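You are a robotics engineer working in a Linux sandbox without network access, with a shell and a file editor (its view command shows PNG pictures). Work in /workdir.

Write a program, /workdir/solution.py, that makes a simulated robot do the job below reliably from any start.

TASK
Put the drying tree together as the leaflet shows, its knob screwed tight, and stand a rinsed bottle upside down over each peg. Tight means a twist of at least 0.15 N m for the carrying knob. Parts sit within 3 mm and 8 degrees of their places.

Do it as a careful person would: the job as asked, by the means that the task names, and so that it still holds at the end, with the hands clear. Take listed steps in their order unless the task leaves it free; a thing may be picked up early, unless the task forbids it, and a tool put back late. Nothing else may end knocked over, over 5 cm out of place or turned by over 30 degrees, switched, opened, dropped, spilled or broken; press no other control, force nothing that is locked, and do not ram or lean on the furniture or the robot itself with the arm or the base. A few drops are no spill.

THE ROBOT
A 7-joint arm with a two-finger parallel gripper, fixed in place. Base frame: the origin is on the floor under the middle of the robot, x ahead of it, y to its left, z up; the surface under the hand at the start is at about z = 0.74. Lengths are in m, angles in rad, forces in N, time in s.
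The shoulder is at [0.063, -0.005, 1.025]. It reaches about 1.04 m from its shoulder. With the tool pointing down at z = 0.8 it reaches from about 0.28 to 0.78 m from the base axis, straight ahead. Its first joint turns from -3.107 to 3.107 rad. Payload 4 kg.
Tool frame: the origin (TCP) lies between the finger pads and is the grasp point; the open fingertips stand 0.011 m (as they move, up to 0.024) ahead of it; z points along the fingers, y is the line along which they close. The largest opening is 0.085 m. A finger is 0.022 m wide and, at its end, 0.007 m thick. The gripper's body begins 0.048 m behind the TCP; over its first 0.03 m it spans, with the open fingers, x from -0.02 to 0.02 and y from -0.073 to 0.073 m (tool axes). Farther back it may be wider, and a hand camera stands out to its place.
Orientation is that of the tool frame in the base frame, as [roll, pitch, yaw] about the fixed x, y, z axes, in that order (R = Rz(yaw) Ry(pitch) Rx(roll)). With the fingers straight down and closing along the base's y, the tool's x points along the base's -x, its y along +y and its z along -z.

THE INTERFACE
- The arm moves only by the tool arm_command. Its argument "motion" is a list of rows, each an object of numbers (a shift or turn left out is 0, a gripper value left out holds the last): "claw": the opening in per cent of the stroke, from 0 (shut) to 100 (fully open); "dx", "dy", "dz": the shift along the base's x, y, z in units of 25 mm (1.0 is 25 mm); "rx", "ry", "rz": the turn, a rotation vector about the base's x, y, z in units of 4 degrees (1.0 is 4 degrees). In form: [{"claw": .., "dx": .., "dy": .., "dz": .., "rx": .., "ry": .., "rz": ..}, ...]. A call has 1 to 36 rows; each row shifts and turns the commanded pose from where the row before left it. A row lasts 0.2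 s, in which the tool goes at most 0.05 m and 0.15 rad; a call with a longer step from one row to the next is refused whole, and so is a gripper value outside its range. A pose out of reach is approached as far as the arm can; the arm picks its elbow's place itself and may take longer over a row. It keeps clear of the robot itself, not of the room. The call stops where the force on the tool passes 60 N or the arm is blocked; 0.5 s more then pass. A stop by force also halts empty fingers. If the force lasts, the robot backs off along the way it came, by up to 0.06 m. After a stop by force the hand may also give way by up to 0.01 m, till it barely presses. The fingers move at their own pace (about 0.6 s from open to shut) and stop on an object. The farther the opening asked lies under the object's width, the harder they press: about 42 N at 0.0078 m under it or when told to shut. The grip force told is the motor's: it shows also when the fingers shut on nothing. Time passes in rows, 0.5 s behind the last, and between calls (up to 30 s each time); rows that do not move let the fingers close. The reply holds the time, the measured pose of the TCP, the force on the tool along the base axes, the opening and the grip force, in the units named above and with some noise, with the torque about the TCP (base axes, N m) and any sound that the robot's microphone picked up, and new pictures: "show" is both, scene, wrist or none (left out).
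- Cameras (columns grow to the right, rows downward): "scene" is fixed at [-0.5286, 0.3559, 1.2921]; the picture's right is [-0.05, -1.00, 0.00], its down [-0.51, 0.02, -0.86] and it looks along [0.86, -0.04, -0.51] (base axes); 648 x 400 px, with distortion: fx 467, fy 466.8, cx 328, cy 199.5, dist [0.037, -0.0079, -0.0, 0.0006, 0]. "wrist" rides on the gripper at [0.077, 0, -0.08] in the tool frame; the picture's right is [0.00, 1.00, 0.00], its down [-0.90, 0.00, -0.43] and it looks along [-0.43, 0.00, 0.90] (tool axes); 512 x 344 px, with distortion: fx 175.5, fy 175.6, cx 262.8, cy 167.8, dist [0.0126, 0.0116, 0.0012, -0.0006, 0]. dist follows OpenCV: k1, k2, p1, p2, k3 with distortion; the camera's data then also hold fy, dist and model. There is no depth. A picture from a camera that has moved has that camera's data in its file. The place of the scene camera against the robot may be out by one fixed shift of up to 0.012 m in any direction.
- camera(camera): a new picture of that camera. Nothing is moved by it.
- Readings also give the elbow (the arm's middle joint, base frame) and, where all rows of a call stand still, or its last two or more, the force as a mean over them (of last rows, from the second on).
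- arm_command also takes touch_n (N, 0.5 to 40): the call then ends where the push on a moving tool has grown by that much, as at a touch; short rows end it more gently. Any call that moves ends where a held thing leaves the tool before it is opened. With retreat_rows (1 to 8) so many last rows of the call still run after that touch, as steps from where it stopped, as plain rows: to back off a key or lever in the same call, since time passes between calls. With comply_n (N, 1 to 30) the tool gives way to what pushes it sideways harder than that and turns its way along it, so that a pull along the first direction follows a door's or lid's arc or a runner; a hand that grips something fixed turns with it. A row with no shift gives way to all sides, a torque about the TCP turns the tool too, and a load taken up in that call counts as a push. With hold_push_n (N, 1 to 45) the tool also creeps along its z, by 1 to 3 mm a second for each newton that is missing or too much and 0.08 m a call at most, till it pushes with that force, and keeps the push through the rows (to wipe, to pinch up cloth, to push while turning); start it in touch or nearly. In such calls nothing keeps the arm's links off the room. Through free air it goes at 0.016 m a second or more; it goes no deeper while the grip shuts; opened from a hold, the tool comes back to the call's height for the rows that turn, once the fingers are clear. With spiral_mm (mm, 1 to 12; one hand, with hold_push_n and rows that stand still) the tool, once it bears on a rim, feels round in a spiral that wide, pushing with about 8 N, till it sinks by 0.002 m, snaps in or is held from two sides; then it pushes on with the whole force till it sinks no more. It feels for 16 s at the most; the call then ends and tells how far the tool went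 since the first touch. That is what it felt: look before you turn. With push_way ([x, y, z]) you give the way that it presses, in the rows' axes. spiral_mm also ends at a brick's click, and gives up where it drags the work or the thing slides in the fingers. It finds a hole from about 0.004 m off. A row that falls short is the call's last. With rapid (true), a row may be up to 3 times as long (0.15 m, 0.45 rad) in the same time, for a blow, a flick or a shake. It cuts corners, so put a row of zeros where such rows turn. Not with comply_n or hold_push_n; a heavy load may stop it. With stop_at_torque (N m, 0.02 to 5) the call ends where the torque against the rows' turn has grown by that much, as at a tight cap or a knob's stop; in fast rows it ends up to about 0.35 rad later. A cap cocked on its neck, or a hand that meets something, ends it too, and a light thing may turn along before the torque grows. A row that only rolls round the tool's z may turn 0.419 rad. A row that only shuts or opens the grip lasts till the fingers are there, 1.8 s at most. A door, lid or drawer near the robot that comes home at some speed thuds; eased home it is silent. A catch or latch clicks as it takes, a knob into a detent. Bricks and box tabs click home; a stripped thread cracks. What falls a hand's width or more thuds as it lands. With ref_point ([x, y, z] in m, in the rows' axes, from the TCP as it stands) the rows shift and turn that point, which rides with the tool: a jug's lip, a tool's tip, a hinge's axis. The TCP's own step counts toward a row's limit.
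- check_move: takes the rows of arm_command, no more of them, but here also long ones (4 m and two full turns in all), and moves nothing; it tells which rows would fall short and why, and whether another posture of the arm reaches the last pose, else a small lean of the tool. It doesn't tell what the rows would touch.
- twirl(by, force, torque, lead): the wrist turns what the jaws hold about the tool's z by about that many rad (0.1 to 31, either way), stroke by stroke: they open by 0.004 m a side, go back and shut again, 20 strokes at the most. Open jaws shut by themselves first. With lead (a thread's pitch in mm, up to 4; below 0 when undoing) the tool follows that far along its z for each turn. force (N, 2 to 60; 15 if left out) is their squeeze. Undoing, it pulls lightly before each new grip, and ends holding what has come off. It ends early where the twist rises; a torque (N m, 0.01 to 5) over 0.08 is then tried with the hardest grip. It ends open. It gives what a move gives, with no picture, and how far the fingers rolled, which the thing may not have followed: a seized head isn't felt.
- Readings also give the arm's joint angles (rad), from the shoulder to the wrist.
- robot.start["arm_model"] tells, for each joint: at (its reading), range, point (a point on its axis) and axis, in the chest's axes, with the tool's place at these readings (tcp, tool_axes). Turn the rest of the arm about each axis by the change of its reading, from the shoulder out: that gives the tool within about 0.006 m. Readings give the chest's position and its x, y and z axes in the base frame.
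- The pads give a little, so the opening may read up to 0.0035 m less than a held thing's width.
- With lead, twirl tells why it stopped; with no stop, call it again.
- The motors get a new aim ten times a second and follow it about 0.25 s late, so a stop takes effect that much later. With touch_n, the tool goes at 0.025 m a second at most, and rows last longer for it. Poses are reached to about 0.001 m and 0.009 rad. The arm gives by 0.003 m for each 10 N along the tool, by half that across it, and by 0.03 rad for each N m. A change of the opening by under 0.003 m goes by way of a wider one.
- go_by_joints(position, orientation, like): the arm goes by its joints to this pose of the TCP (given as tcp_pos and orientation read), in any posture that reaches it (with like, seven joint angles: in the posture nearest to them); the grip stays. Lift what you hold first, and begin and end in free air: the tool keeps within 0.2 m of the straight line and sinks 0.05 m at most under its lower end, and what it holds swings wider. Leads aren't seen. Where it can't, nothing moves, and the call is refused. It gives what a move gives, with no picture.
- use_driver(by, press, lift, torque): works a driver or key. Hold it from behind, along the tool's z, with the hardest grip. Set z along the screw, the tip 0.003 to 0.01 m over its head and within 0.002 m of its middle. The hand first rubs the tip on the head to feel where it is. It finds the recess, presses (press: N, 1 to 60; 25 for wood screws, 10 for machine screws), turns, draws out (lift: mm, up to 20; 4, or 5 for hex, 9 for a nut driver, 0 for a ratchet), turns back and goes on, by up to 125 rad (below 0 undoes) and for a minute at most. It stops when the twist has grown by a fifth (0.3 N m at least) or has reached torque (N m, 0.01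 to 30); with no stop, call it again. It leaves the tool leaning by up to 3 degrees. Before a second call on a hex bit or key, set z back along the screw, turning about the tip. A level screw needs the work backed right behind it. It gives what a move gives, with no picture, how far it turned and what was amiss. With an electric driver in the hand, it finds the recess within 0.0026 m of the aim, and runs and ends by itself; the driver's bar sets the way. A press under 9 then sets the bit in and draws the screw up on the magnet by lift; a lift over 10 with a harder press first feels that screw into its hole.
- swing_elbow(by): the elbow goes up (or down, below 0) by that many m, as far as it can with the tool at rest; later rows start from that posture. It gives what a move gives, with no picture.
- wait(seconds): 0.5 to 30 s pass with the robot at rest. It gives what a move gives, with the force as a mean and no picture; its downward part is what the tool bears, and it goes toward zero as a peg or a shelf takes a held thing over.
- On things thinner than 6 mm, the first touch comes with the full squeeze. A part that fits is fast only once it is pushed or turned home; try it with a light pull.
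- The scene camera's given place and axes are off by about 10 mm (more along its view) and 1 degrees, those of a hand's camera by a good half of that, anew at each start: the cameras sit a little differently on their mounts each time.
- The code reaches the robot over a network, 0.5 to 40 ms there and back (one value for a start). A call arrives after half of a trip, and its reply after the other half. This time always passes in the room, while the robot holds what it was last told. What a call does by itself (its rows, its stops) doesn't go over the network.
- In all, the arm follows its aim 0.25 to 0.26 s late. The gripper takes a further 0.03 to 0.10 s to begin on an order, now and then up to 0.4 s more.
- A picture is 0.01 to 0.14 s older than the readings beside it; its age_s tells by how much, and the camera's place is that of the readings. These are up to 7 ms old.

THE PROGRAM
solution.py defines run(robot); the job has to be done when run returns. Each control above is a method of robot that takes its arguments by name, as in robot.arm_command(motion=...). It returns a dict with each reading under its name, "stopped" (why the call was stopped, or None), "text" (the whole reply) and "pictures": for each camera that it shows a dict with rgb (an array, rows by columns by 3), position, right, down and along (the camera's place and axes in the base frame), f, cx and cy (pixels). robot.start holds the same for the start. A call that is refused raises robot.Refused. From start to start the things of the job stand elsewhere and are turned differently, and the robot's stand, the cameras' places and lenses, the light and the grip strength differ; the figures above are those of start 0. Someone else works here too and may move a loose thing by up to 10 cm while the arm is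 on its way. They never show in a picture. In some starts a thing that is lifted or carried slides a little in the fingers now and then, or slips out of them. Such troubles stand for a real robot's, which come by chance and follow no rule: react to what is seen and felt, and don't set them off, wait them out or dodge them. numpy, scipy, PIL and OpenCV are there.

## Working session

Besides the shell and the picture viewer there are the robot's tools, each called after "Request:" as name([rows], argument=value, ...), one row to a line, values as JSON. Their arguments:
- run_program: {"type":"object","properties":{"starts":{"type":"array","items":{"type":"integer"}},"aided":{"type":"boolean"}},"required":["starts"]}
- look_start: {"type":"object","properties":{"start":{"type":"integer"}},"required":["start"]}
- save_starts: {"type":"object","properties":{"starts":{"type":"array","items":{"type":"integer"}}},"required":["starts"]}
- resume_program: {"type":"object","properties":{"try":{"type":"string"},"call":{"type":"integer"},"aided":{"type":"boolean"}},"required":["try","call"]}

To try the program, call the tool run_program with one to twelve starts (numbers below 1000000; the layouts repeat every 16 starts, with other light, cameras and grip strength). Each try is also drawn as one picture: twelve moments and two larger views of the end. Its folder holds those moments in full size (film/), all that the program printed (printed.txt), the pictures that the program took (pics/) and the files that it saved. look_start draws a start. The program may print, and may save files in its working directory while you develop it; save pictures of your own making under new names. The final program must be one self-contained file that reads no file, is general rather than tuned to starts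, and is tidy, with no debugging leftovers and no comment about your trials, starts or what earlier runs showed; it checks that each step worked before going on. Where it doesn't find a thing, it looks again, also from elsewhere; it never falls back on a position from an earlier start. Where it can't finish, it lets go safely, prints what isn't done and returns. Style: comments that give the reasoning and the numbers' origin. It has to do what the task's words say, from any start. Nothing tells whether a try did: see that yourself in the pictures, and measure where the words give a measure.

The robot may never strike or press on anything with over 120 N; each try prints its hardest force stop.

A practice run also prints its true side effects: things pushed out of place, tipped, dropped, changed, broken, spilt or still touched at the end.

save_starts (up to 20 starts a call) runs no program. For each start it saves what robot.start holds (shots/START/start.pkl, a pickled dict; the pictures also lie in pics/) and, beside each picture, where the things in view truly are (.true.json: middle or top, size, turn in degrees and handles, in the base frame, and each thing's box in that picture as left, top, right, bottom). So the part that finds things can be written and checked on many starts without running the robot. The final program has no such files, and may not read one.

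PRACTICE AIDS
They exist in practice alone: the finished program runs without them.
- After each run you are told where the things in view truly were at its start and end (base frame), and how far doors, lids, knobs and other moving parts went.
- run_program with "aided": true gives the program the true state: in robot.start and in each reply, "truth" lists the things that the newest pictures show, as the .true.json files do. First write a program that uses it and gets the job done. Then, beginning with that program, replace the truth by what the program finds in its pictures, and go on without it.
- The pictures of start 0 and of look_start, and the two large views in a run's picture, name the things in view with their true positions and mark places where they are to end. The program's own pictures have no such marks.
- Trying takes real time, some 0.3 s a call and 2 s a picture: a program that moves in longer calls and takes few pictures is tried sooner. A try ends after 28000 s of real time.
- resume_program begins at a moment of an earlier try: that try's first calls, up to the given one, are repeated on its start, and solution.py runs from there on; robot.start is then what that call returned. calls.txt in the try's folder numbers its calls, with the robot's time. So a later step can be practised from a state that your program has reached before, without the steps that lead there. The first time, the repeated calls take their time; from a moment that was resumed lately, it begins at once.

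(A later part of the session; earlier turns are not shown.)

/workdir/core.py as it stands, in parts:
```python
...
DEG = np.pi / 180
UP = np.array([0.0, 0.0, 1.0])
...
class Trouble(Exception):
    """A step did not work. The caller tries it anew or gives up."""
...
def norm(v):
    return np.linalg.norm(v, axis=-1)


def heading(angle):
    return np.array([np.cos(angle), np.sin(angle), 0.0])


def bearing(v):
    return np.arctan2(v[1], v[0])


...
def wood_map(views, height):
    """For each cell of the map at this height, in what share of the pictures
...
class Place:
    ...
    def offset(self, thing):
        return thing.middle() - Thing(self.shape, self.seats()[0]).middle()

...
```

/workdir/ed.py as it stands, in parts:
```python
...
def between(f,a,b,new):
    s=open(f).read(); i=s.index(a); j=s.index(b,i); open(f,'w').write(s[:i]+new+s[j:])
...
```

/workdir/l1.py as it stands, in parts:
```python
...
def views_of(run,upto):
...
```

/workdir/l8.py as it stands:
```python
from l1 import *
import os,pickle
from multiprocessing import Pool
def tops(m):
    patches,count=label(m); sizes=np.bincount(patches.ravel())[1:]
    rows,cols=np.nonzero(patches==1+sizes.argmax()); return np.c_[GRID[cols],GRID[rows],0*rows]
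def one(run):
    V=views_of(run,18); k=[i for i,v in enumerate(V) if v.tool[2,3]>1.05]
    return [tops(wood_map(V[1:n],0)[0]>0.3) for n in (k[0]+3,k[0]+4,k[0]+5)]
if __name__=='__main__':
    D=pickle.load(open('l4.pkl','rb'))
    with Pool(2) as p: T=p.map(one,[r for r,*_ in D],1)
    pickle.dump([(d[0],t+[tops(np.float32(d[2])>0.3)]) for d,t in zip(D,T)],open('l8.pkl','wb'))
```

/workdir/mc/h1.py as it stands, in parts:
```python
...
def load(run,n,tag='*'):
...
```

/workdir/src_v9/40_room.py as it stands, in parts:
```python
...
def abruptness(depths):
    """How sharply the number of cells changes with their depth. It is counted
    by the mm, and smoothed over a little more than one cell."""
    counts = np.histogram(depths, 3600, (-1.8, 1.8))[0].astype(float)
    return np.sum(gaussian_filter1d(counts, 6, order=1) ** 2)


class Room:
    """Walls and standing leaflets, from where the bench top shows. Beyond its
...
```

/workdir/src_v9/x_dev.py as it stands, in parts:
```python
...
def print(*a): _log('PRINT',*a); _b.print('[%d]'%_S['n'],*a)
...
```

View /workdir/v_l1.png

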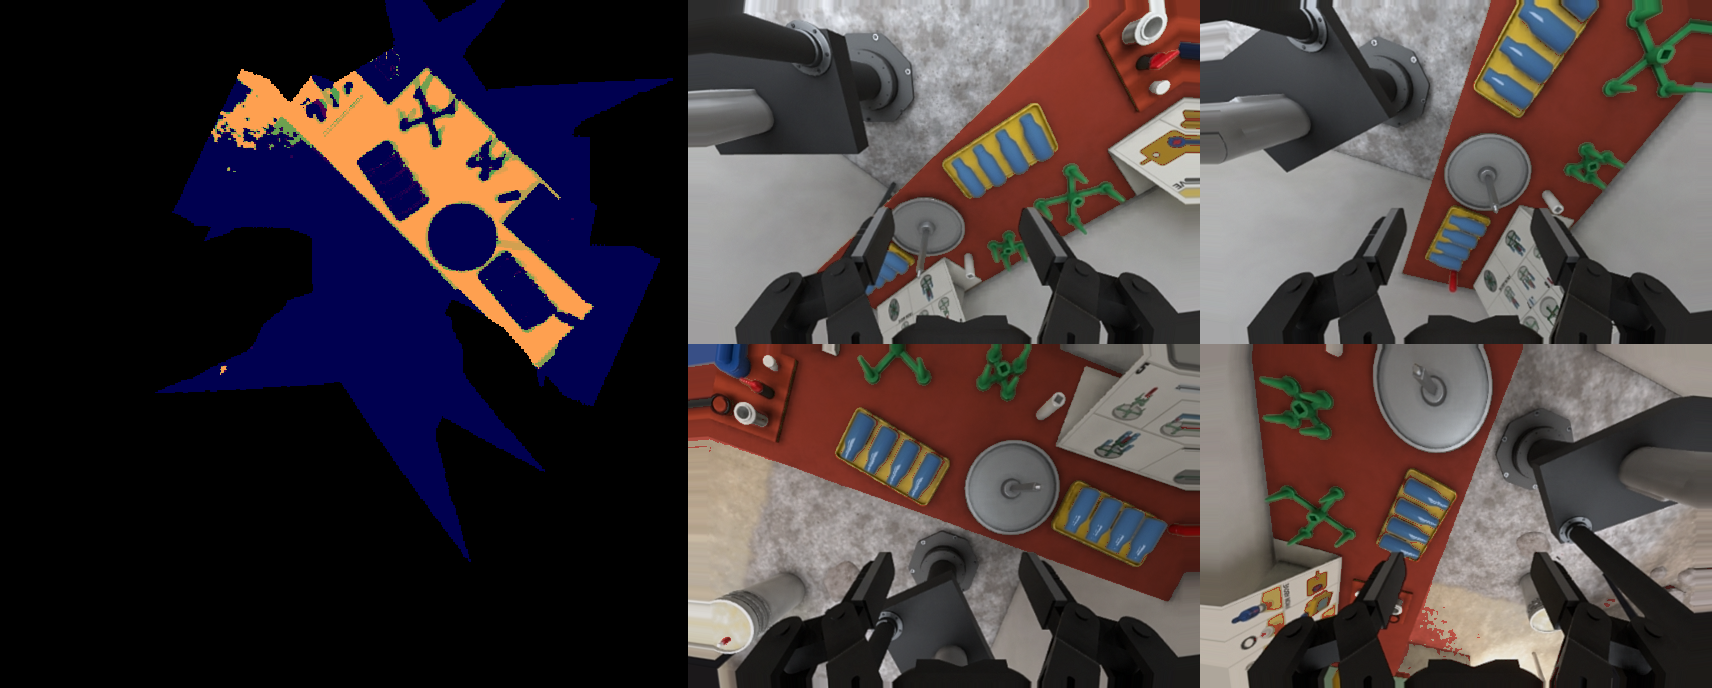

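```bash
cd /workdir && cat > l11.py <<'EOF'
from l8 import *
def one(run):
    try:
        V=views_of(run,18); k=[i for i,v in enumerate(V) if v.tool[2,3]>1.085 and i>1]
        return run,[np.packbits(wood_map(V[1:n],0)[0]>0.3) for n in sorted({5,min(6,len(V)),min(7,len(V))})]
    except Exception as e: return run,[]
if __name__=='__main__':
    runs=[os.path.basename(r) for r in sorted(glob.glob('runs/0*_start*')) if int(os.path.basename(r)[:3])>=11 and len(glob.glob(r+'/pics/0[01]*_wrist.png'))>=5 and os.path.exists(r+'/pics/002_wrist.png')]
    with Pool(2) as p: T=p.map(one,runs,1)
    pickle.dump(T,open('l11.pkl','wb')); print(len(T),sum(len(t) for _,t in T))
EOF
OMP_NUM_THREADS=1 python3 l11.py
cat > l12.py <<'EOF'
from l8 import *
def rises(d): return gaussian_filter1d(np.histogram(d,3600,(-1.8,1.8))[0].astype(float),6,order=1)
M=[(r,np.unpackbits(m).reshape(480,480)>0) for r,t in pickle.load(open('l11.pkl','rb')) for m in t]+[(r+'F',np.float32(w)>0.3) for r,_,w,_ in pickle.load(open('l4.pkl','rb'))]
def one(x):
    r,m=x; top=tops(m); A=bearing(top.mean(0))+np.arange(-90,90,0.5)*DEG
    s=np.array([np.sum(rises(top@heading(a))**2) for a in A]); b=A[s.argmax()]; d=top@heading(b); g=rises(d); k=g.argmax(); f=k/1000-1.8
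    g2=g.copy(); g2[k-25:k+25]=0
    return (b/DEG+22.5)%45-22.5,s.max()/s[abs(A-b)>20*DEG].max(),g.max()/g2.max(),f-d.min(),np.percentile(d[d>f],99.8)-f,np.mean(d<f-0.01),np.mean(d>f+0.5)
if __name__=='__main__':
    with Pool(2) as p: R=np.array(p.map(one,M,8))
    np.set_printoptions(precision=3,suppress=True,linewidth=200)
    print(len(R),'dir err | dir ratio | front peak ratio | leak in front | depth | share in front | share behind'); print(np.percentile(R,[0,1,5,50,95,99,100],axis=0))
    for c,sg in ((2,1),(3,-1),(4,-1),(4,1),(1,1)):
        print(c,[(M[i][0],round(R[i,c],3)) for i in np.argsort(sg*R[:,c])[:5]])
EOF
OMP_NUM_THREADS=1 python3 l12.py | sed 's/np.float64//g'
```

```text
157 450
513 dir err | dir ratio | front peak ratio | leak in front | depth | share in front | share behind
[[-4.112  2.058  1.175 -0.002  0.244  0.     0.   ]
 [-1.655  2.524  1.608 -0.001  0.459  0.     0.   ]
 [-0.878  3.804  1.973  0.     0.466  0.     0.   ]
 [-0.046  7.447  3.699  0.003  0.478  0.     0.   ]
 [ 0.808 10.275  6.31   0.017  0.491  0.001  0.   ]
 [ 1.243 11.682  6.884  0.109  0.497  0.018  0.   ]
 [ 1.493 13.224  8.702  0.219  0.503  0.359  0.005]]
2 [('032_start30102', (1.175)), ('030_start500087', (1.187)), ('028_start4035', (1.375)), ('028_start4035', (1.501)), ('019_start4035', (1.553))]
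3 [('034_start4', (0.219)), ('019_start4035', (0.209)), ('028_start4035', (0.207)), ('019_start10089', (0.19)), ('032_start22030', (0.114))]
4 [('033_start44004', (0.503)), ('029_start500008', (0.5)), ('019_start12107', (0.499)), ('029_start500024', (0.498)), ('028_start500098', (0.497))]
4 [('019_start4035', (0.244)), ('028_start4035', (0.246)), ('019_start10089', (0.286)), ('019_start4035', (0.458)), ('028_start4035', (0.459))]
1 [('030_start500080', (2.058)), ('029_start500080', (2.111)), ('030_start500022', (2.21)), ('029_start500022', (2.212)), ('032_start24048', (2.266))]
```

```bash
cd /workdir; cat src/40_room.py; cat l12.py; ls
```

```text
# --------------------------------------------------------------------------
# The room
# --------------------------------------------------------------------------

CELL = 0.005
GRID = np.arange(-1.2, 1.2, CELL)  # x and y of a map of all that is within reach


def wood_map(views, height):
    """For each cell of the map at this height, in what share of the pictures
    it shows bare wood, and whether any shows it. Near pictures count far more
    than distant ones."""
    votes = total = np.zeros((len(GRID), len(GRID)))
    for view in views:
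        wood, seen = view.cut("wood", GRID, GRID, height)
        x, y, z = view.origin
        weight = seen / ((GRID[None] - x) ** 2 + (GRID[:, None] - y) ** 2 + (z - TABLE) ** 2) ** 2
        votes, total = votes + weight * wood, total + weight
    return votes / (total + 1e-9), total > 0


def abruptness(depths):
    """How sharply the number of cells changes with their depth. It is counted
    by the mm, and smoothed over a little more than one cell."""
    counts = np.histogram(depths, 3600, (-1.8, 1.8))[0].astype(float)
    return np.sum(gaussian_filter1d(counts, 6, order=1) ** 2)


class Room:
    """Walls and standing leaflets, from where the bench top shows. Beyond its
    back edge and its ends there is a wall, or nothing has been seen."""

    def __init__(self, views):
        patches, count = label(wood_map(views, 0)[0] > 0.3)
        sizes = np.bincount(patches.ravel())[1:]
        if count == 0 or sizes.max() * CELL ** 2 < 0.05:
            raise Trouble("no bench in view")
        rows, cols = np.nonzero(patches == 1 + sizes.argmax())
        top = np.c_[GRID[cols], GRID[rows], 0 * rows]
        # The longest straight edges run along the bench, even if only part of it
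        # has been seen; so the wood begins and ends most abruptly across it.
        angles = bearing(top.mean(0)) + np.arange(-90, 90, 0.5) * DEG
        self.back = max(map(heading, angles), key=lambda way: abruptness(top @ way))
        self.right = np.cross(self.back, UP)
        along, depth = top @ self.right, top @ self.back
        self.front, self.ends = depth.min(), (along.min(), along.max())
        if np.ptp(depth) > 0.6:  # the top is 0.48 m deep
            raise Trouble("the bench does not stand out from the walls and the floor")
        # Planes as (normal, offset), with the free side at normal . p < offset.
        wall = np.percentile(depth, 99.8)
        self.planes = [(-UP, -TABLE), (self.back, wall),
                       (self.right, self.ends[1]), (-self.right, 0.1 - self.ends[0])]
        # How far back each 20 mm strip of the top is free. Wood near the wall
        # tells nothing, since some shows behind a leaflet. Dips narrower than
        # the dish come from things that stand near the edge.
        strips = ((along - self.ends[0]) / 0.02).astype(int)
        free = np.full(strips.max() + 1, self.front)
        np.maximum.at(free, strips, np.where(depth < wall - 0.04, depth, self.front))
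        free = grey_closing(free, 13, mode="reflect")
        free = np.minimum(free, np.minimum(np.r_[free[1:], 9], np.r_[9, free[:-1]]))
        # Cylinders (end, end, radius). The robot's own mast and the head on
        # it come first, as measured in the scene camera's pictures, and wider
        # at the elbow's height: the robot keeps that 0.12 m from the mast's
        # axis and 0.175 m from the head's.
        self.rods = [((-0.07, 0.162, TABLE), (-0.07, 0.162, 1.3), 0.035),
                     ((-0.07, 0.162, 1.33), (-0.07, 0.162, 1.5), 0.062),
                     ((-0.05, 0.05, 1.56), (-0.05, 0.27, 1.56), 0.115)]
        # A leaflet is a tent 0.265 m high whose front leans back by 27 degrees.
        for strip in np.nonzero(free < wall - 0.08)[0]:
            foot = ((self.ends[0] + 0.02 * strip + 0.01) * self.right +
                    (free[strip] + 0.012) * self.back + TABLE * UP)
            ridge = foot + 0.125 * self.back + 0.27 * UP
            self.rods += [(foot, ridge, 0.011), (ridge, foot + 0.2 * self.back, 0.011)]

    def spot(self, along, depth, height):
        """The point so far to the right, behind the front edge and above the top."""
        return along * self.right + (self.front + depth) * self.back + (TABLE + height) * UP

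    def on_bench(self, point, margin=0.0):
        return (point @ self.back > self.front + margin and
                all(point @ normal < offset - margin for normal, offset in self.planes[1:]))

    def round_patches(self, views):
        """Places on the bench that could be the dish's, the likeliest first:
        no wood shows inside its 115 mm rim, and wood does outside it."""
        wood, seen = wood_map(views, 0.014)
        steps = CELL * np.arange(-30, 31)
        radius = np.hypot(*np.meshgrid(steps, steps))

        def ring_mean(image, inner, outer):
            ring = np.float32((radius >= inner) & (radius <= outer))
            return cv2.filter2D(np.float32(image), -1, ring / ring.sum())

        # What is not in view counts neither for nor against.
        balance = np.where(seen, 2 * wood - 1, 0)
        score = (ring_mean(balance, 0.122, 0.15) - ring_mean(balance, 0.07, 0.108)) / 2
        rows, cols = np.nonzero((score > 0.3) & (score == cv2.dilate(score, np.ones((21, 21)))))
        places = np.c_[GRID[cols], GRID[rows], TABLE + 0 * rows][np.argsort(-score[rows, cols])]
        return [place for place in places if self.on_bench(place, 0.05)]

    def bare_spots(self, views):
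        """Places on the bench where a bottle could lie any way round, with
        60 mm of bare wood on all sides."""
        bare = np.uint8(wood_map(views, 0)[0] > 0.6)
        free = cv2.distanceTransform(bare, cv2.DIST_L2, 5) * CELL
        spots = []
        for row, col in sorted(np.argwhere(free > 0.06), key=lambda cell: -free[tuple(cell)]):
            spot = np.array([GRID[col], GRID[row], TABLE])
            if self.on_bench(spot, 0.08) and all(norm(spot - other) > 0.08 for other in spots):
                spots.append(spot)
        return spots
from l8 import *
def rises(d): return gaussian_filter1d(np.histogram(d,3600,(-1.8,1.8))[0].astype(float),6,order=1)
M=[(r,np.unpackbits(m).reshape(480,480)>0) for r,t in pickle.load(open('l11.pkl','rb')) for m in t]+[(r+'F',np.float32(w)>0.3) for r,_,w,_ in pickle.load(open('l4.pkl','rb'))]
def one(x):
    r,m=x; top=tops(m); A=bearing(top.mean(0))+np.arange(-90,90,0.5)*DEG
    s=np.array([np.sum(rises(top@heading(a))**2) for a in A]); b=A[s.argmax()]; d=top@heading(b); g=rises(d); k=g.argmax(); f=k/1000-1.8
    g2=g.copy(); g2[k-25:k+25]=0
    return (b/DEG+22.5)%45-22.5,s.max()/s[abs(A-b)>20*DEG].max(),g.max()/g2.max(),f-d.min(),np.percentile(d[d>f],99.8)-f,np.mean(d<f-0.01),np.mean(d>f+0.5)
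if __name__=='__main__':
    with Pool(2) as p: R=np.array(p.map(one,M,8))
    np.set_printoptions(precision=3,suppress=True,linewidth=200)
    print(len(R),'dir err | dir ratio | front peak ratio | leak in front | depth | share in front | share behind'); print(np.percentile(R,[0,1,5,50,95,99,100],axis=0))
    for c,sg in ((2,1),(3,-1),(4,-1),(4,1),(1,1)):
        print(c,[(M[i][0],round(R[i,c],3)) for i in np.argsort(sg*R[:,c])[:5]])
P.pkl
bf.py
br.py
build.py
c1.py
c2.py
c3.py
c4.py
c5.py
c6.py
c7.py
casts.npy
core.py
core_mc.py
core_old.py
d1.py
d10.py
d11.py
d12.py
d2.py
d3.py
d4.py
d5.py
d6.py
d7.py
d8.py
d9.py
dv.py
e1.py
e2.py
ed.py
fin.py
final_v9.py
g.py
h1.py
h10.py
h11.py
h12.py
h13.py
h14.py
h2.py
h3.py
h4.py
h5.py
h6.py
h7.py
h8.py
h9.py
ident.py
iktest.py
l1.py
l10.py
l11.pkl
l11.py
l12.py
l2.py
l3.py
l4.pkl
l4.py
l5.py
l6.py
l7.py
l8.pkl
l8.py
l9.py
lg.py
lint.py
log.txt
m.py
m32.py
m33.py
m34.py
mc
mont.py
o0.txt
o1.txt
pics
posts.pkl
rooms.pkl
runs
sheet.py
shots
sl.py
sleeves.pkl
solution.py
src
src_v1
src_v2
src_v3
src_v4
src_v5
src_v6
src_v7
src_v8
src_v9
start0
startposes.npy
t1.py
t10.py
t11.py
t12.py
t13.py
t14.py
t15.py
t16.py
t17.py
t18.py
t19.py
t2.py
t20.py
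t21.py
t22.py
t23.py
t24.py
t25.py
t3.py
t4.py
t5.py
t6.py
t7.py
t8.py
t9.py
v
v_28084.png
v_28084b.png
v_fin.png
v_l1.png
v_s1.png
v_s2.png
xlib.py
```

```bash
cd /workdir; cp final_v9.py solution.py; cat l8.py l11.py l10.py l5.py l1.py ed.py; grep -n "Room(" -r src; sed -n 1,140p src/70_scout.py
```

```text
from l1 import *
import os,pickle
from multiprocessing import Pool
def tops(m):
    patches,count=label(m); sizes=np.bincount(patches.ravel())[1:]
    rows,cols=np.nonzero(patches==1+sizes.argmax()); return np.c_[GRID[cols],GRID[rows],0*rows]
def one(run):
    V=views_of(run,18); k=[i for i,v in enumerate(V) if v.tool[2,3]>1.05]
    return [tops(wood_map(V[1:n],0)[0]>0.3) for n in (k[0]+3,k[0]+4,k[0]+5)]
if __name__=='__main__':
    D=pickle.load(open('l4.pkl','rb'))
    with Pool(2) as p: T=p.map(one,[r for r,*_ in D],1)
    pickle.dump([(d[0],t+[tops(np.float32(d[2])>0.3)]) for d,t in zip(D,T)],open('l8.pkl','wb'))
from l8 import *
def one(run):
    try:
        V=views_of(run,18); k=[i for i,v in enumerate(V) if v.tool[2,3]>1.085 and i>1]
        return run,[np.packbits(wood_map(V[1:n],0)[0]>0.3) for n in sorted({5,min(6,len(V)),min(7,len(V))})]
    except Exception as e: return run,[]
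if __name__=='__main__':
    runs=[os.path.basename(r) for r in sorted(glob.glob('runs/0*_start*')) if int(os.path.basename(r)[:3])>=11 and len(glob.glob(r+'/pics/0[01]*_wrist.png'))>=5 and os.path.exists(r+'/pics/002_wrist.png')]
    with Pool(2) as p: T=p.map(one,runs,1)
    pickle.dump(T,open('l11.pkl','wb')); print(len(T),sum(len(t) for _,t in T))
from l8 import *
V=views_of('034_start4',99); print([(v.n,np.round(v.tool[:3,3],2)) for v in V])
V=V[1:]
w,seen=wood_map(V,0); top=tops(w>0.3)
A=bearing(top.mean(0))+np.arange(-90,90,0.5)*DEG; s=np.array([abruptness(top@heading(a)) for a in A])
b=A[s.argmax()]; print('centroid bearing',bearing(top.mean(0))/DEG,'best',b/DEG,'ptp',np.ptp(top@heading(b)),'score at 45',s[abs(A-45*DEG).argmin()]/s.max(),'min ptp',min((np.ptp(top@heading(a)),a/DEG) for a in A))
im=np.uint8(np.dstack([w*255,(w>0.3)*160,seen*80]))[::-1]
t=[np.clip(v.rgb,0,255).astype(np.uint8) for v in V]
for m,v in zip(t,V): m[v.masks['wood']]//=np.uint8([1,2,2])
Image.fromarray(np.hstack([cv2.resize(im,(688,688),interpolation=cv2.INTER_NEAREST),np.vstack([np.hstack(t[:2]),np.hstack(t[2:4])])])).save('v_l1.png')
from dv import *
import pickle,glob,json,core
L={}
for f in glob.glob('shots/*/pics/*.true.json'):
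    j=json.load(open(f)); j=j if isinstance(j,list) else j.get('things',[])
    for u in j:
        if u['name']=='drying tree leaflet': L[int(f.split('/')[1])%16]=u
print(sorted(L))
for run,ok,w,seen in pickle.load(open('l4.pkl','rb')):
    core.wood_map=lambda v,h:(np.float32(w),seen)
    room=core.Room(None); s=int(run.split('start')[1])%16
    feet=np.array([a for a,b,r in room.rods[3::2]]); al=feet@room.right; de=feet@room.back
    groups=np.split(np.arange(len(al)),np.nonzero(np.diff(al)>0.03)[0]+1)
    txt=' '.join('[%.2f %.2f]'%(al[g[0]],al[g[-1]]) for g in groups)
    t=''
    if s in L:
        c=np.array(L[s]['centre']); a,d=c@room.right,c@room.back
        inside=(al>a-0.26)&(al<a+0.26)
        t='margins L %.0f R %.0f front %.0f..%.0f wall gap %.0f'%(1e3*(a-0.21-(al[inside].min()-0.011)),1e3*(al[inside].max()+0.011-a-0.21),*(1e3*np.percentile(d-0.0965-(de[inside]-0.012),[0,100])),1e3*(room.planes[1][1]-d-0.0965))
    print(run[:3],run[9:].rjust(6),'%2d'%s,txt,t)
from dv import *
import glob,sys,json
from PIL import Image
def views_of(run,upto):
    out=[];eye=None
    C=None
    for f in sorted(glob.glob(f'runs/{run}/pics/*_wrist.png')):
        n=int(f.split('/')[-1][:3])
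        if n>upto: break
        j=json.load(open(f[:-3]+'json')); j['rgb']=np.array(Image.open(f).convert('RGB'))
        G=pose(j['position']); G[:3,:3]=np.array([j[k] for k in('right','down','along')]).T
        C=pose((0.077,0,-0.08)); a=np.array([-0.43,0,0.90]);a/=norm(a); r=np.array([0,1.,0]); C[:3,:3]=np.array([r,np.cross(a,r),a]).T
        T=G@inverse(C)
        rep=dict(pictures={'wrist':j},tcp_pos=T[:3,3],orientation=Rotation.from_matrix(T[:3,:3]).as_euler('xyz'),gripper_width=0.085)
        eye=eye or Eye(j['rgb'])
        v=View(rep,eye); v.n=n; out.append(v)
    return out
if __name__=='__main__':
    V=views_of('032_start28084',82)
    print([(v.n,np.round(v.tool[:3,3],2)) for v in V])
    room=Room([v for v in V if v.n<=35])
    print(room.back,room.front,room.ends,room.planes[1])
    for a,b,r in room.rods[3::2]: print(np.round([a@room.right,a@room.back],3),end=' ')
    tiles=[]
    for n in (27,30,32,35,70,75):
        v=[v for v in V if v.n==n][0]
        im=cv2.resize(np.clip(v.rgb,0,255).astype(np.uint8),None,fx=1,fy=1)
        for a,b,r in room.rods[3:]:
            P=np.linspace(a,b,20); q,d=v.project(P); q=q[d>0.02]
            if len(q)>1: cv2.polylines(im,[np.clip(q,-3000,3000).astype(np.int32)],False,(255,0,255),1)
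        tiles.append(im)
    Image.fromarray(np.vstack([np.hstack(tiles[:3]),np.hstack(tiles[3:])])).save('v_l1.png')
def sub(f,a,b):
    s=open(f).read(); assert s.count(a)==1,(f,a,s.count(a)); open(f,'w').write(s.replace(a,b))
def between(f,a,b,new):
    s=open(f).read(); i=s.index(a); j=s.index(b,i); open(f,'w').write(s[:i]+new+s[j:])
B,H,E,R,A,P,S,J,X=['src/'+n+'.py' for n in ('10_base','20_shapes','30_eye','40_room','50_arm','60_plan','70_scout','80_job','x_dev')]
src/70_scout.py:135:        room = self.world.room = Room(views)
src/70_scout.py:138:        self.world.room = Room(views)

# --------------------------------------------------------------------------
# Getting about and looking round
# --------------------------------------------------------------------------

# How well a pose is known before a fit: shift x, y, z, then turn about them.
STANDING = (FREE, FREE, 1e-4, 1e-4, 1e-4, FREE)  # flat on the bench
LYING = (FREE, FREE, 0.001, 1e-4, 1e-4, FREE)  # level, on the bench or in a tray
RESTING = (FREE, FREE, 0.005, 0.1, 0.1, FREE)  # perhaps on a rim or another part
SEEN = (0.01, 0.01, 0.001, 0.008, 0.008, 0.2)  # found before; may have been nudged
SEATED = (0.0007, 0.0007, 0.0005, 0.008, 0.008, 0.04)  # within a bore's play
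PEGGED = (0.002, 0.002, 0.0005, 0.008, 0.008, 0.04)  # within a bottle's play on its peg
VIEWING = 0.28  # tool height for looking round: the fingers clear the finished tree
CLEAR = 0.35  # a tool height above all that stands on the bench
TOUCH = 3  # N; the least that stands clear of the force reading's noise


class Scout:
    """Moves the hand through free air, and keeps the world up to date."""

    def __init__(self, robot):
        self.arm = Arm(robot)
        self.eye = Eye(robot.start["pictures"]["wrist"]["rgb"])
        self.world = World(Chain(robot.start))
        self.things = self.world.things
        self.dish = None
        self.tree_moved = False
        self.knocks = 0
        self.unsure_near = None  # where things may no longer be as they were seen
        self.overviews = []  # the latest pictures of wide stretches of the bench

    def travel(self, goal, T):
        """Go to the tool pose T, in the posture goal, by a free route."""
        arm = self.arm
        if norm(difference(arm.T, T)[:3]) < 0.02 and abs(goal - arm.q).max() < 0.3:
            arm.line(T)
            return
        way = self.world.route(arm.q, goal, arm.width)
        # In legs short enough for the arm to go straight from joints to joints.
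        stops = [q for a, b in itertools.pairwise(way) if abs(b - a).max() > 1e-6
                 for q in np.linspace(a, b, 2 + int(abs(b - a)[:6].max() / 0.9))[1:]]
        for q in stops:
            self.leg(q, T if q is stops[-1] else None)

    def leg(self, q, T=None, splits=2):
        """Go straight in the joints to q. The robot may find no way for a long
        leg and yet one for each half of it."""
        arm, chain = self.arm, self.world.chain
        came_from = arm.T, arm.q
        try:
            arm.by_joints(chain.forward(q[None])[0][0] if T is None else T, q)
        except Refusal:
            if splits == 0:
                raise
            self.leg((arm.q + q) / 2, None, splits - 1)
            self.leg(q, T, splits - 1)
        except Knock:
            # Back the way it came, and never again to where the hand would
            # have been 60 mm farther on.
            self.knocks += 1
            rest = q - arm.q
            ahead = chain.forward(arm.q[None] + rest * 0.06 / max(norm(rest * LEVER), 0.06))[0][0]
            self.world.unseen.append((*apply(ahead, np.outer((0, -0.2), UP)), 0.04))
            arm.by_joints(*came_from)
            raise

    def rise(self, height):
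        """Straight up to this height over the bench, if the tool is lower."""
        arm = self.arm
        if arm.T[2, 3] < TABLE + height:
            arm.line(shifted(arm.T, UP * (TABLE + height - arm.T[2, 3])), step=0.014)

    def look(self):
        view, held = View(self.arm.picture(), self.eye), self.world.held
        if held:
            held.T = view.tool @ self.world.hold
            view.behind_load = view.cover(self.dish, [held]) < 1
        return view

    def look_from(self, point, side, tilt=0.0):
        """A picture from about this place, or none if the hand cannot go there."""
        options = [(hand_pose(point + UP * up + self.world.room.back * back, side + turn, tilt),
                    10 * (up + abs(back)) + abs(turn))
                   for up in (0, 0.04) for back in (0, -0.05, 0.05) for turn in (0, -0.4, 0.4)]
        poses, costs = map(np.array, zip(*options))
        try:
            i, q = self.world.choose(poses, 0, self.arm.width, self.arm.q, costs)
            self.travel(q, poses[i])
        except Refusal:
            return []
        return [self.look()]

    def sides(self, point, turns):
        """Stations over a point, the camera turned by these angles from the
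        bench's back, in the order that suits the wrist."""
        sense = np.sign(self.arm.q[6]) * DEG
        return [(point, bearing(self.world.room.back) + sense * turn) for turn in turns]

    def match(self, thing, views):
        """View.match, over several pictures."""
        counts, shares = np.transpose([view.match(thing, self.things) for view in views])
        return counts.sum(), counts @ shares / max(counts.sum(), 1)

    def refit(self, thing, views, spread):
        """Fit a thing to edges up to 10 px off, and to near ones only, since a
        sleeve's dark bore can draw its outline off. The closer fit stays."""
        was, fits = thing.T, []
        for reaches in ((10, 6, 3, 2), (4, 3, 2)):
            thing.T = was
            self.eye.fit([(thing, views, spread)], self.things, reaches, creases=False)
            fits.append((sum(view.closeness(thing, self.things) for view in views), thing.T))
        thing.T = max(fits, key=lambda fit: fit[0])[1]

    def agrees(self, thing, view, share=0.7):
        count, found = view.match(thing, self.things)
        return count >= 20 and found >= share

    def look_round(self):
        """Pictures to all sides from where the hand starts, which is known to
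        be free. It draws in, since the camera stands 0.11 m out from it, and
        keeps off the robot's mast on the left."""
        arm, shoulder = self.arm, self.world.chain.shoulder
        views = [self.look()]
        self.rise(CLEAR)
        out = min(bearing(arm.T[:3, 3] - shoulder), 65 * DEG)
        point = (shoulder + 0.42 * heading(out)) * (1, 1, 0) + UP * (TABLE + CLEAR)
        for turn in np.sign(arm.q[6]) * np.array([90, 0, -90]) * DEG:
            arm.line(hand_pose(point, out + turn, 20 * DEG * (turn == 0)))
            views.append(self.look())
        return views

    def look_along(self, views, from_end, height):
        """Add a picture from so far from the bench's right end, and map the
        room anew: what has not been seen counts as blocked."""
        room = self.world.room = Room(views)
        spot = room.spot(room.ends[1] - from_end, 0.19, height)
        views += self.look_from(spot, bearing(room.back), 15 * DEG)
        self.world.room = Room(views)

    def viewing(self):
```

```bash
cd /workdir; cat > l13.py <<'E'
from l8 import *
def rises(d): return gaussian_filter1d(np.histogram(d,3600,(-1.8,1.8))[0].astype(float),6,order=1)
M=[(r,np.unpackbits(m).reshape(480,480)>0) for r,t in pickle.load(open('l11.pkl','rb')) for m in t]+[(r+'F',np.float32(w)>0.3) for r,_,w,_ in pickle.load(open('l4.pkl','rb'))]
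def one(x):
    r,m=x; top=tops(m); A=bearing(top.mean(0))+np.arange(-90,90,0.5)*DEG
    s=np.array([np.sum(rises(top@heading(a))**2) for a in A]); b=A[s.argmax()]; d=top@heading(b); g=rises(d)
    out=[]
    for th in (0.3,0.4,0.5,0.6):
        f=np.argmax(g>th*g.max())/1000-1.8
        out+=[f-d.min(),np.percentile(d[d>f],99.8)-f]
    return out
if __name__=='__main__':
    with Pool(2) as p: R=np.array(p.map(one,M,8))
    np.set_printoptions(precision=3,suppress=True,linewidth=200)
    print(len(R)); print(np.percentile(R,[0,1,5,50,95,99,100],axis=0))
    for c in (1,3,5,7):
      for sg in (1,-1):
        print(c,[(M[i][0],round(R[i,c],3)) for i in np.argsort(sg*R[:,c])[:5]])
E
python3 l13.py; grep -n "\.front\b" -r src | grep -v 40_room; grep -n "room.spot" -r src
```

```text
513
[[-0.011  0.455 -0.01   0.454 -0.009  0.295 -0.008  0.293]
 [-0.01   0.47  -0.009  0.469 -0.007  0.465 -0.006  0.464]
 [-0.009  0.476 -0.007  0.475 -0.006  0.474 -0.005  0.473]
 [-0.006  0.488 -0.005  0.487 -0.004  0.486 -0.003  0.485]
 [ 0.003  0.501  0.004  0.5    0.006  0.499  0.008  0.498]
 [ 0.059  0.507  0.06   0.506  0.066  0.504  0.067  0.503]
 [ 0.207  0.513  0.209  0.511  0.21   0.51   0.211  0.509]]
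1 [('019_start4035', np.float64(0.455)), ('028_start4035', np.float64(0.457)), ('019_start4035', np.float64(0.467)), ('029_start500022', np.float64(0.467)), ('028_start4035', np.float64(0.468))]
1 [('033_start44004', np.float64(0.513)), ('028_start500093', np.float64(0.509)), ('029_start500008', np.float64(0.509)), ('029_start500024', np.float64(0.508)), ('019_start12107', np.float64(0.508))]
3 [('019_start4035', np.float64(0.454)), ('028_start4035', np.float64(0.455)), ('019_start4035', np.float64(0.466)), ('029_start500022', np.float64(0.466)), ('028_start4035', np.float64(0.467))]
3 [('033_start44004', np.float64(0.511)), ('029_start500024', np.float64(0.507)), ('028_start500093', np.float64(0.507)), ('019_start12107', np.float64(0.507)), ('029_start500008', np.float64(0.507))]
5 [('019_start10089', np.float64(0.295)), ('019_start4035', np.float64(0.452)), ('028_start4035', np.float64(0.453)), ('019_start4035', np.float64(0.465)), ('028_start4035', np.float64(0.465))]
5 [('033_start44004', np.float64(0.51)), ('028_start500093', np.float64(0.506)), ('019_start12107', np.float64(0.506)), ('029_start500008', np.float64(0.506)), ('029_start500024', np.float64(0.505))]
7 [('019_start10089', np.float64(0.293)), ('019_start4035', np.float64(0.449)), ('028_start4035', np.float64(0.451)), ('019_start4035', np.float64(0.464)), ('028_start4035', np.float64(0.464))]
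7 [('033_start44004', np.float64(0.509)), ('028_start500093', np.float64(0.505)), ('019_start12107', np.float64(0.505)), ('029_start500008', np.float64(0.505)), ('029_start500024', np.float64(0.504))]
src/70_scout.py:136:        spot = room.spot(room.ends[1] - from_end, 0.19, height)
src/70_scout.py:149:        places = [(room.spot(along, depth, self.viewing()), ahead + turn * DEG, tilt * DEG)
```

```bash
cd /workdir; cat > p1.py <<'E'
from ed import *
between(R,"def abruptness(depths):","class Room:",'''def rises(depths):
    """How fast the number of cells grows with their depth, at each mm from
    -1.8 m on. It is smoothed over a little more than one cell."""
    counts = np.histogram(depths, 3600, (-1.8, 1.8))[0].astype(float)
    return gaussian_filter1d(counts, 6, order=1)


''')
between(R,"        self.back = max(map(heading","        self.planes = [",'''        self.back = max(map(heading, angles), key=lambda way: norm(rises(top @ way)))
        self.right = np.cross(self.back, UP)
        # The first steep rise is the front edge. Sunlit floor before it can
        # pass for wood, but in patches much narrower than the bench.
        rise = rises(top @ self.back)
        self.front = np.argmax(rise > rise.max() / 3) / 1000 - 1.8
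        top = top[top @ self.back > self.front]
        along, depth = top @ self.right, top @ self.back
        self.ends, wall = (along.min(), along.max()), np.percentile(depth, 99.8)
        if wall - self.front > 0.56:  # the top is 0.48 m deep
            raise Trouble("the bench does not stand out from the walls and the floor")
        # Planes as (normal, offset), with the free side at normal . p < offset.
''')
E
python3 p1.py; sed -n 20,70p src/40_room.py; python3 build.py; python3 l5.py > l5_new.txt; cat l5_new.txt | cut -c1-130
cat > l14.py <<'E'
from l1 import *
V=views_of('034_start4',99)[1:]
for n in range(3,len(V)+1):
    try:
        room=Room(V[:n]); print(n,bearing(room.back)/DEG,room.front,room.ends,room.planes[1][1]-room.front,len(room.rods))
    except Trouble as e: print(n,e)
E
python3 l14.py
```

```text
    return votes / (total + 1e-9), total > 0


def rises(depths):
    """How fast the number of cells grows with their depth, at each mm from
    -1.8 m on. It is smoothed over a little more than one cell."""
    counts = np.histogram(depths, 3600, (-1.8, 1.8))[0].astype(float)
    return gaussian_filter1d(counts, 6, order=1)


class Room:
    """Walls and standing leaflets, from where the bench top shows. Beyond its
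    back edge and its ends there is a wall, or nothing has been seen."""

    def __init__(self, views):
        patches, count = label(wood_map(views, 0)[0] > 0.3)
        sizes = np.bincount(patches.ravel())[1:]
        if count == 0 or sizes.max() * CELL ** 2 < 0.05:
            raise Trouble("no bench in view")
        rows, cols = np.nonzero(patches == 1 + sizes.argmax())
        top = np.c_[GRID[cols], GRID[rows], 0 * rows]
        # The longest straight edges run along the bench, even if only part of it
        # has been seen; so the wood begins and ends most abruptly across it.
        angles = bearing(top.mean(0)) + np.arange(-90, 90, 0.5) * DEG
        self.back = max(map(heading, angles), key=lambda way: norm(rises(top @ way)))
        self.right = np.cross(self.back, UP)
        # The first steep rise is the front edge. Sunlit floor before it can
        # pass for wood, but in patches much narrower than the bench.
        rise = rises(top @ self.back)
        self.front = np.argmax(rise > rise.max() / 3) / 1000 - 1.8
        top = top[top @ self.back > self.front]
        along, depth = top @ self.right, top @ self.back
        self.ends, wall = (along.min(), along.max()), np.percentile(depth, 99.8)
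        if wall - self.front > 0.56:  # the top is 0.48 m deep
            raise Trouble("the bench does not stand out from the walls and the floor")
        # Planes as (normal, offset), with the free side at normal . p < offset.
        self.planes = [(-UP, -TABLE), (self.back, wall),
                       (self.right, self.ends[1]), (-self.right, 0.1 - self.ends[0])]
        # How far back each 20 mm strip of the top is free. Wood near the wall
        # tells nothing, since some shows behind a leaflet. Dips narrower than
        # the dish come from things that stand near the edge.
        strips = ((along - self.ends[0]) / 0.02).astype(int)
        free = np.full(strips.max() + 1, self.front)
        np.maximum.at(free, strips, np.where(depth < wall - 0.04, depth, self.front))
        free = grey_closing(free, 13, mode="reflect")
        free = np.minimum(free, np.minimum(np.r_[free[1:], 9], np.r_[9, free[:-1]]))
        # Cylinders (end, end, radius). The robot's own mast and the head on
        # it come first, as measured in the scene camera's pictures, and wider
        # at the elbow's height: the robot keeps that 0.12 m from the mast's
        # axis and 0.175 m from the head's.
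        self.rods = [((-0.07, 0.162, TABLE), (-0.07, 0.162, 1.3), 0.035),
[0, 1, 2, 3, 5, 6, 7, 8, 9, 10, 12, 13, 14, 15]
019   1008  0 [-1.09 -0.53] [0.03 0.49] margins L 22 R 40 front -21..0 wall gap 1
019  10089  9 [-0.84 -0.42] [0.14 0.58] margins L 22 R 20 front -1..3 wall gap -1
019  11098 10 [-0.94 -0.52] [0.04 0.48] margins L 14 R 28 front 0..4 wall gap -3
019  12107 11 [-0.89 -0.43] [0.15 0.59] 
019   2017  1 [-1.05 -0.37] [0.19 0.65] margins L 17 R 45 front -27..0 wall gap -1
019   3026  2 [-1.00 -0.58] [-0.02 0.44] margins L 25 R 37 front -21..4 wall gap -4
019   5044  4 [-0.91 -0.47] [0.07 0.53] 
019   6053  5 [-0.91 -0.47] [0.09 0.55] margins L 16 R 46 front -25..-0 wall gap -5
019   7062  6 [-0.98 -0.58] [-0.02 0.44] margins L 23 R 39 front -20..1 wall gap 1
019   8071  7 [-1.11 -0.43] [0.13 0.59] margins L 12 R 50 front -42..1 wall gap -4
019   9080  8 [-1.08 -0.54] [0.04 0.48] margins L 12 R 30 front -8..2 wall gap 2
028   4035  3 [-0.95 -0.53] [0.03 0.49] margins L 20 R 42 front -32..0 wall gap 6
028 500050  2 [-1.05 -0.59] [-0.01 0.43] margins L 11 R 31 front -6..4 wall gap -3
028 500062 14 [-1.05 -0.57] [-0.01 0.45] margins L 21 R 41 front -23..1 wall gap 1
028 500093 13 [-0.89 -0.49] [0.05 0.53] margins L 26 R 56 front -69..0 wall gap 10
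028 500098  2 [-1.18 -0.58] [-0.00 0.44] margins L 12 R 30 front -1..4 wall gap -0
028 500140 12 [-1.00 -0.42] [0.14 0.60] margins L 22 R 40 front -24..-1 wall gap 1
028 500148  4 [-0.97 -0.47] [0.09 0.55] 
028 500151  7 [-1.10 -0.42] [0.14 0.60] margins L 5 R 57 front -62..1 wall gap -2
028 500159 15 [-0.82 -0.38] [0.18 0.64] margins L 25 R 37 front -90..-1 wall gap -3
028   8071  7 [-1.11 -0.43] [0.13 0.59] margins L 11 R 51 front -52..1 wall gap -4
029 500008  8 [-1.11 -0.53] [0.05 0.49] margins L 9 R 33 front -11..2 wall gap 5
029 500022  6 [-0.99 -0.57] [-0.01 0.45] margins L 20 R 42 front -38..1 wall gap 0
029 500024  8 [-0.95 -0.53] [0.05 0.49] margins L 4 R 38 front -15..2 wall gap 2
029 500036  4 [-0.90 -0.48] [0.08 0.54] 
029 500060 12 [-1.11 -0.43] [0.13 0.59] margins L 23 R 39 front -15..-0 wall gap 1
029 500063 15 [-0.95 -0.37] [0.19 0.65] margins L 22 R 40 front -15..4 wall gap -1
029 500080  0 [-0.99 -0.53] [0.05 0.49] margins L 11 R 31 front -13..0 wall gap 2
029 500102  6 [-1.24 -0.58] [-0.00 0.44] margins L 11 R 31 front -6..1 wall gap 1
029 500105  9 [-0.85 -0.43] [0.15 0.59] margins L 8 R 34 front -12..-0 wall gap 1
029 500109 13 [-1.04 -0.48] [0.06 0.54] margins L 17 R 45 front -10..0 wall gap 10
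029 500111 15 [-0.80 -0.38] [0.18 0.64] margins L 24 R 38 front -17..4 wall gap -5
030 500022  6 [-1.00 -0.58] [-0.02 0.44] margins L 21 R 41 front -36..1 wall gap -3
030 500024  8 [-1.14 -0.52] [0.04 0.50] margins L 18 R 44 front -23..2 wall gap 1
030 500033  1 [-0.80 -0.38] [0.20 0.64] margins L 6 R 36 front -13..0 wall gap 2
030 500055  7 [-0.86 -0.42] [0.12 0.60] margins L 23 R 59 front -63..1 wall gap -5
030 500080  0 [-1.00 -0.54] [0.04 0.48] margins L 10 R 32 front -14..0 wall gap -0
030 500087  7 [-0.68 -0.46] [0.12 0.58] margins L 9 R 53 front -62..-2 wall gap 1
030 500102  6 [-1.00 -0.58] [0.00 0.44] margins L 8 R 34 front -16..1 wall gap 2
030 500109 13 [-1.04 -0.48] [0.06 0.54] margins L 17 R 45 front -20..0 wall gap 6
031     13 13 [-1.06 -0.48] [0.06 0.54] margins L 17 R 45 front -40..0 wall gap 5
031      2  2 [-1.00 -0.58] [-0.00 0.44] margins L 11 R 31 front -1..-0 wall gap -2
031      3  3 [-1.08 -0.52] [0.04 0.50] margins L 12 R 50 front -38..0 wall gap 9
031      5  5 [-1.04 -0.48] [0.10 0.54] margins L 5 R 37 front -5..4 wall gap -5
031 500024  8 [-1.16 -0.52] [0.04 0.48] margins L 14 R 28 front -0..2 wall gap 4
031 500055  7 [-0.86 -0.44] [0.12 0.58] margins L 19 R 43 front -29..1 wall gap -6
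031 500062 14 [-1.18 -0.58] [-0.00 0.44] margins L 7 R 35 front -10..1 wall gap -1
031 500063 15 [-0.94 -0.36] [0.20 0.64] margins L 12 R 30 front 0..4 wall gap -0
031 500159 15 [-0.82 -0.38] [0.20 0.64] margins L 12 R 30 front -1..-1 wall gap 4
031      6  6 [-1.01 -0.59] [-0.01 0.43] margins L 13 R 29 front 0..1 wall gap -1
031      8  8 [-1.06 -0.54] [0.04 0.48] margins L 16 R 26 front -2..2 wall gap 1
031   8071  7 [-1.11 -0.43] [0.13 0.59] margins L 11 R 51 front -53..1 wall gap -4
032  20012 12 [-1.11 -0.43] [0.15 0.59] margins L 11 R 31 front -1..-0 wall gap 3
032  22030 14 [-1.11 -0.57] [-0.01 0.45] margins L 21 R 41 front -23..1 wall gap 2
032  23039 15 [-0.81 -0.37] [0.19 0.65] margins L 17 R 45 front -25..4 wall gap -1
032  24048  0 [-0.94 -0.52] [0.04 0.48] margins L 17 R 25 front 0..0 wall gap 1
032  25057  1 [-0.80 -0.38] [0.20 0.64] margins L 8 R 34 front -11..0 wall gap -1
032  26066  2 [-1.02 -0.58] [0.00 0.44] margins L 7 R 35 front -1..-1 wall gap 4
032  27075  3 [-0.94 -0.54] [0.02 0.48] margins L 21 R 41 front -26..0 wall gap 6
032  28084  4 [-1.00 -0.48] [0.08 0.54] 
032  29093  5 [-0.89 -0.49] [0.09 0.53] margins L 15 R 27 front -1..4 wall gap -8
032  30102  6 [-0.99 -0.59] [-0.01 0.43] margins L 12 R 30 front -3..1 wall gap -1
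032  31111  7 [-0.89 -0.43] [0.13 0.59] margins L 17 R 45 front -37..1 wall gap -2
3 45.56210973605023 0.40400000000000014 (np.float64(-0.736876728312435), np.float64(0.5457319239301653)) 0.4859881212438054 79
4 46.13996893929924 0.401 (np.float64(-0.9214317059836321), np.float64(0.5506067571105873)) 0.4904285237214733 97
```

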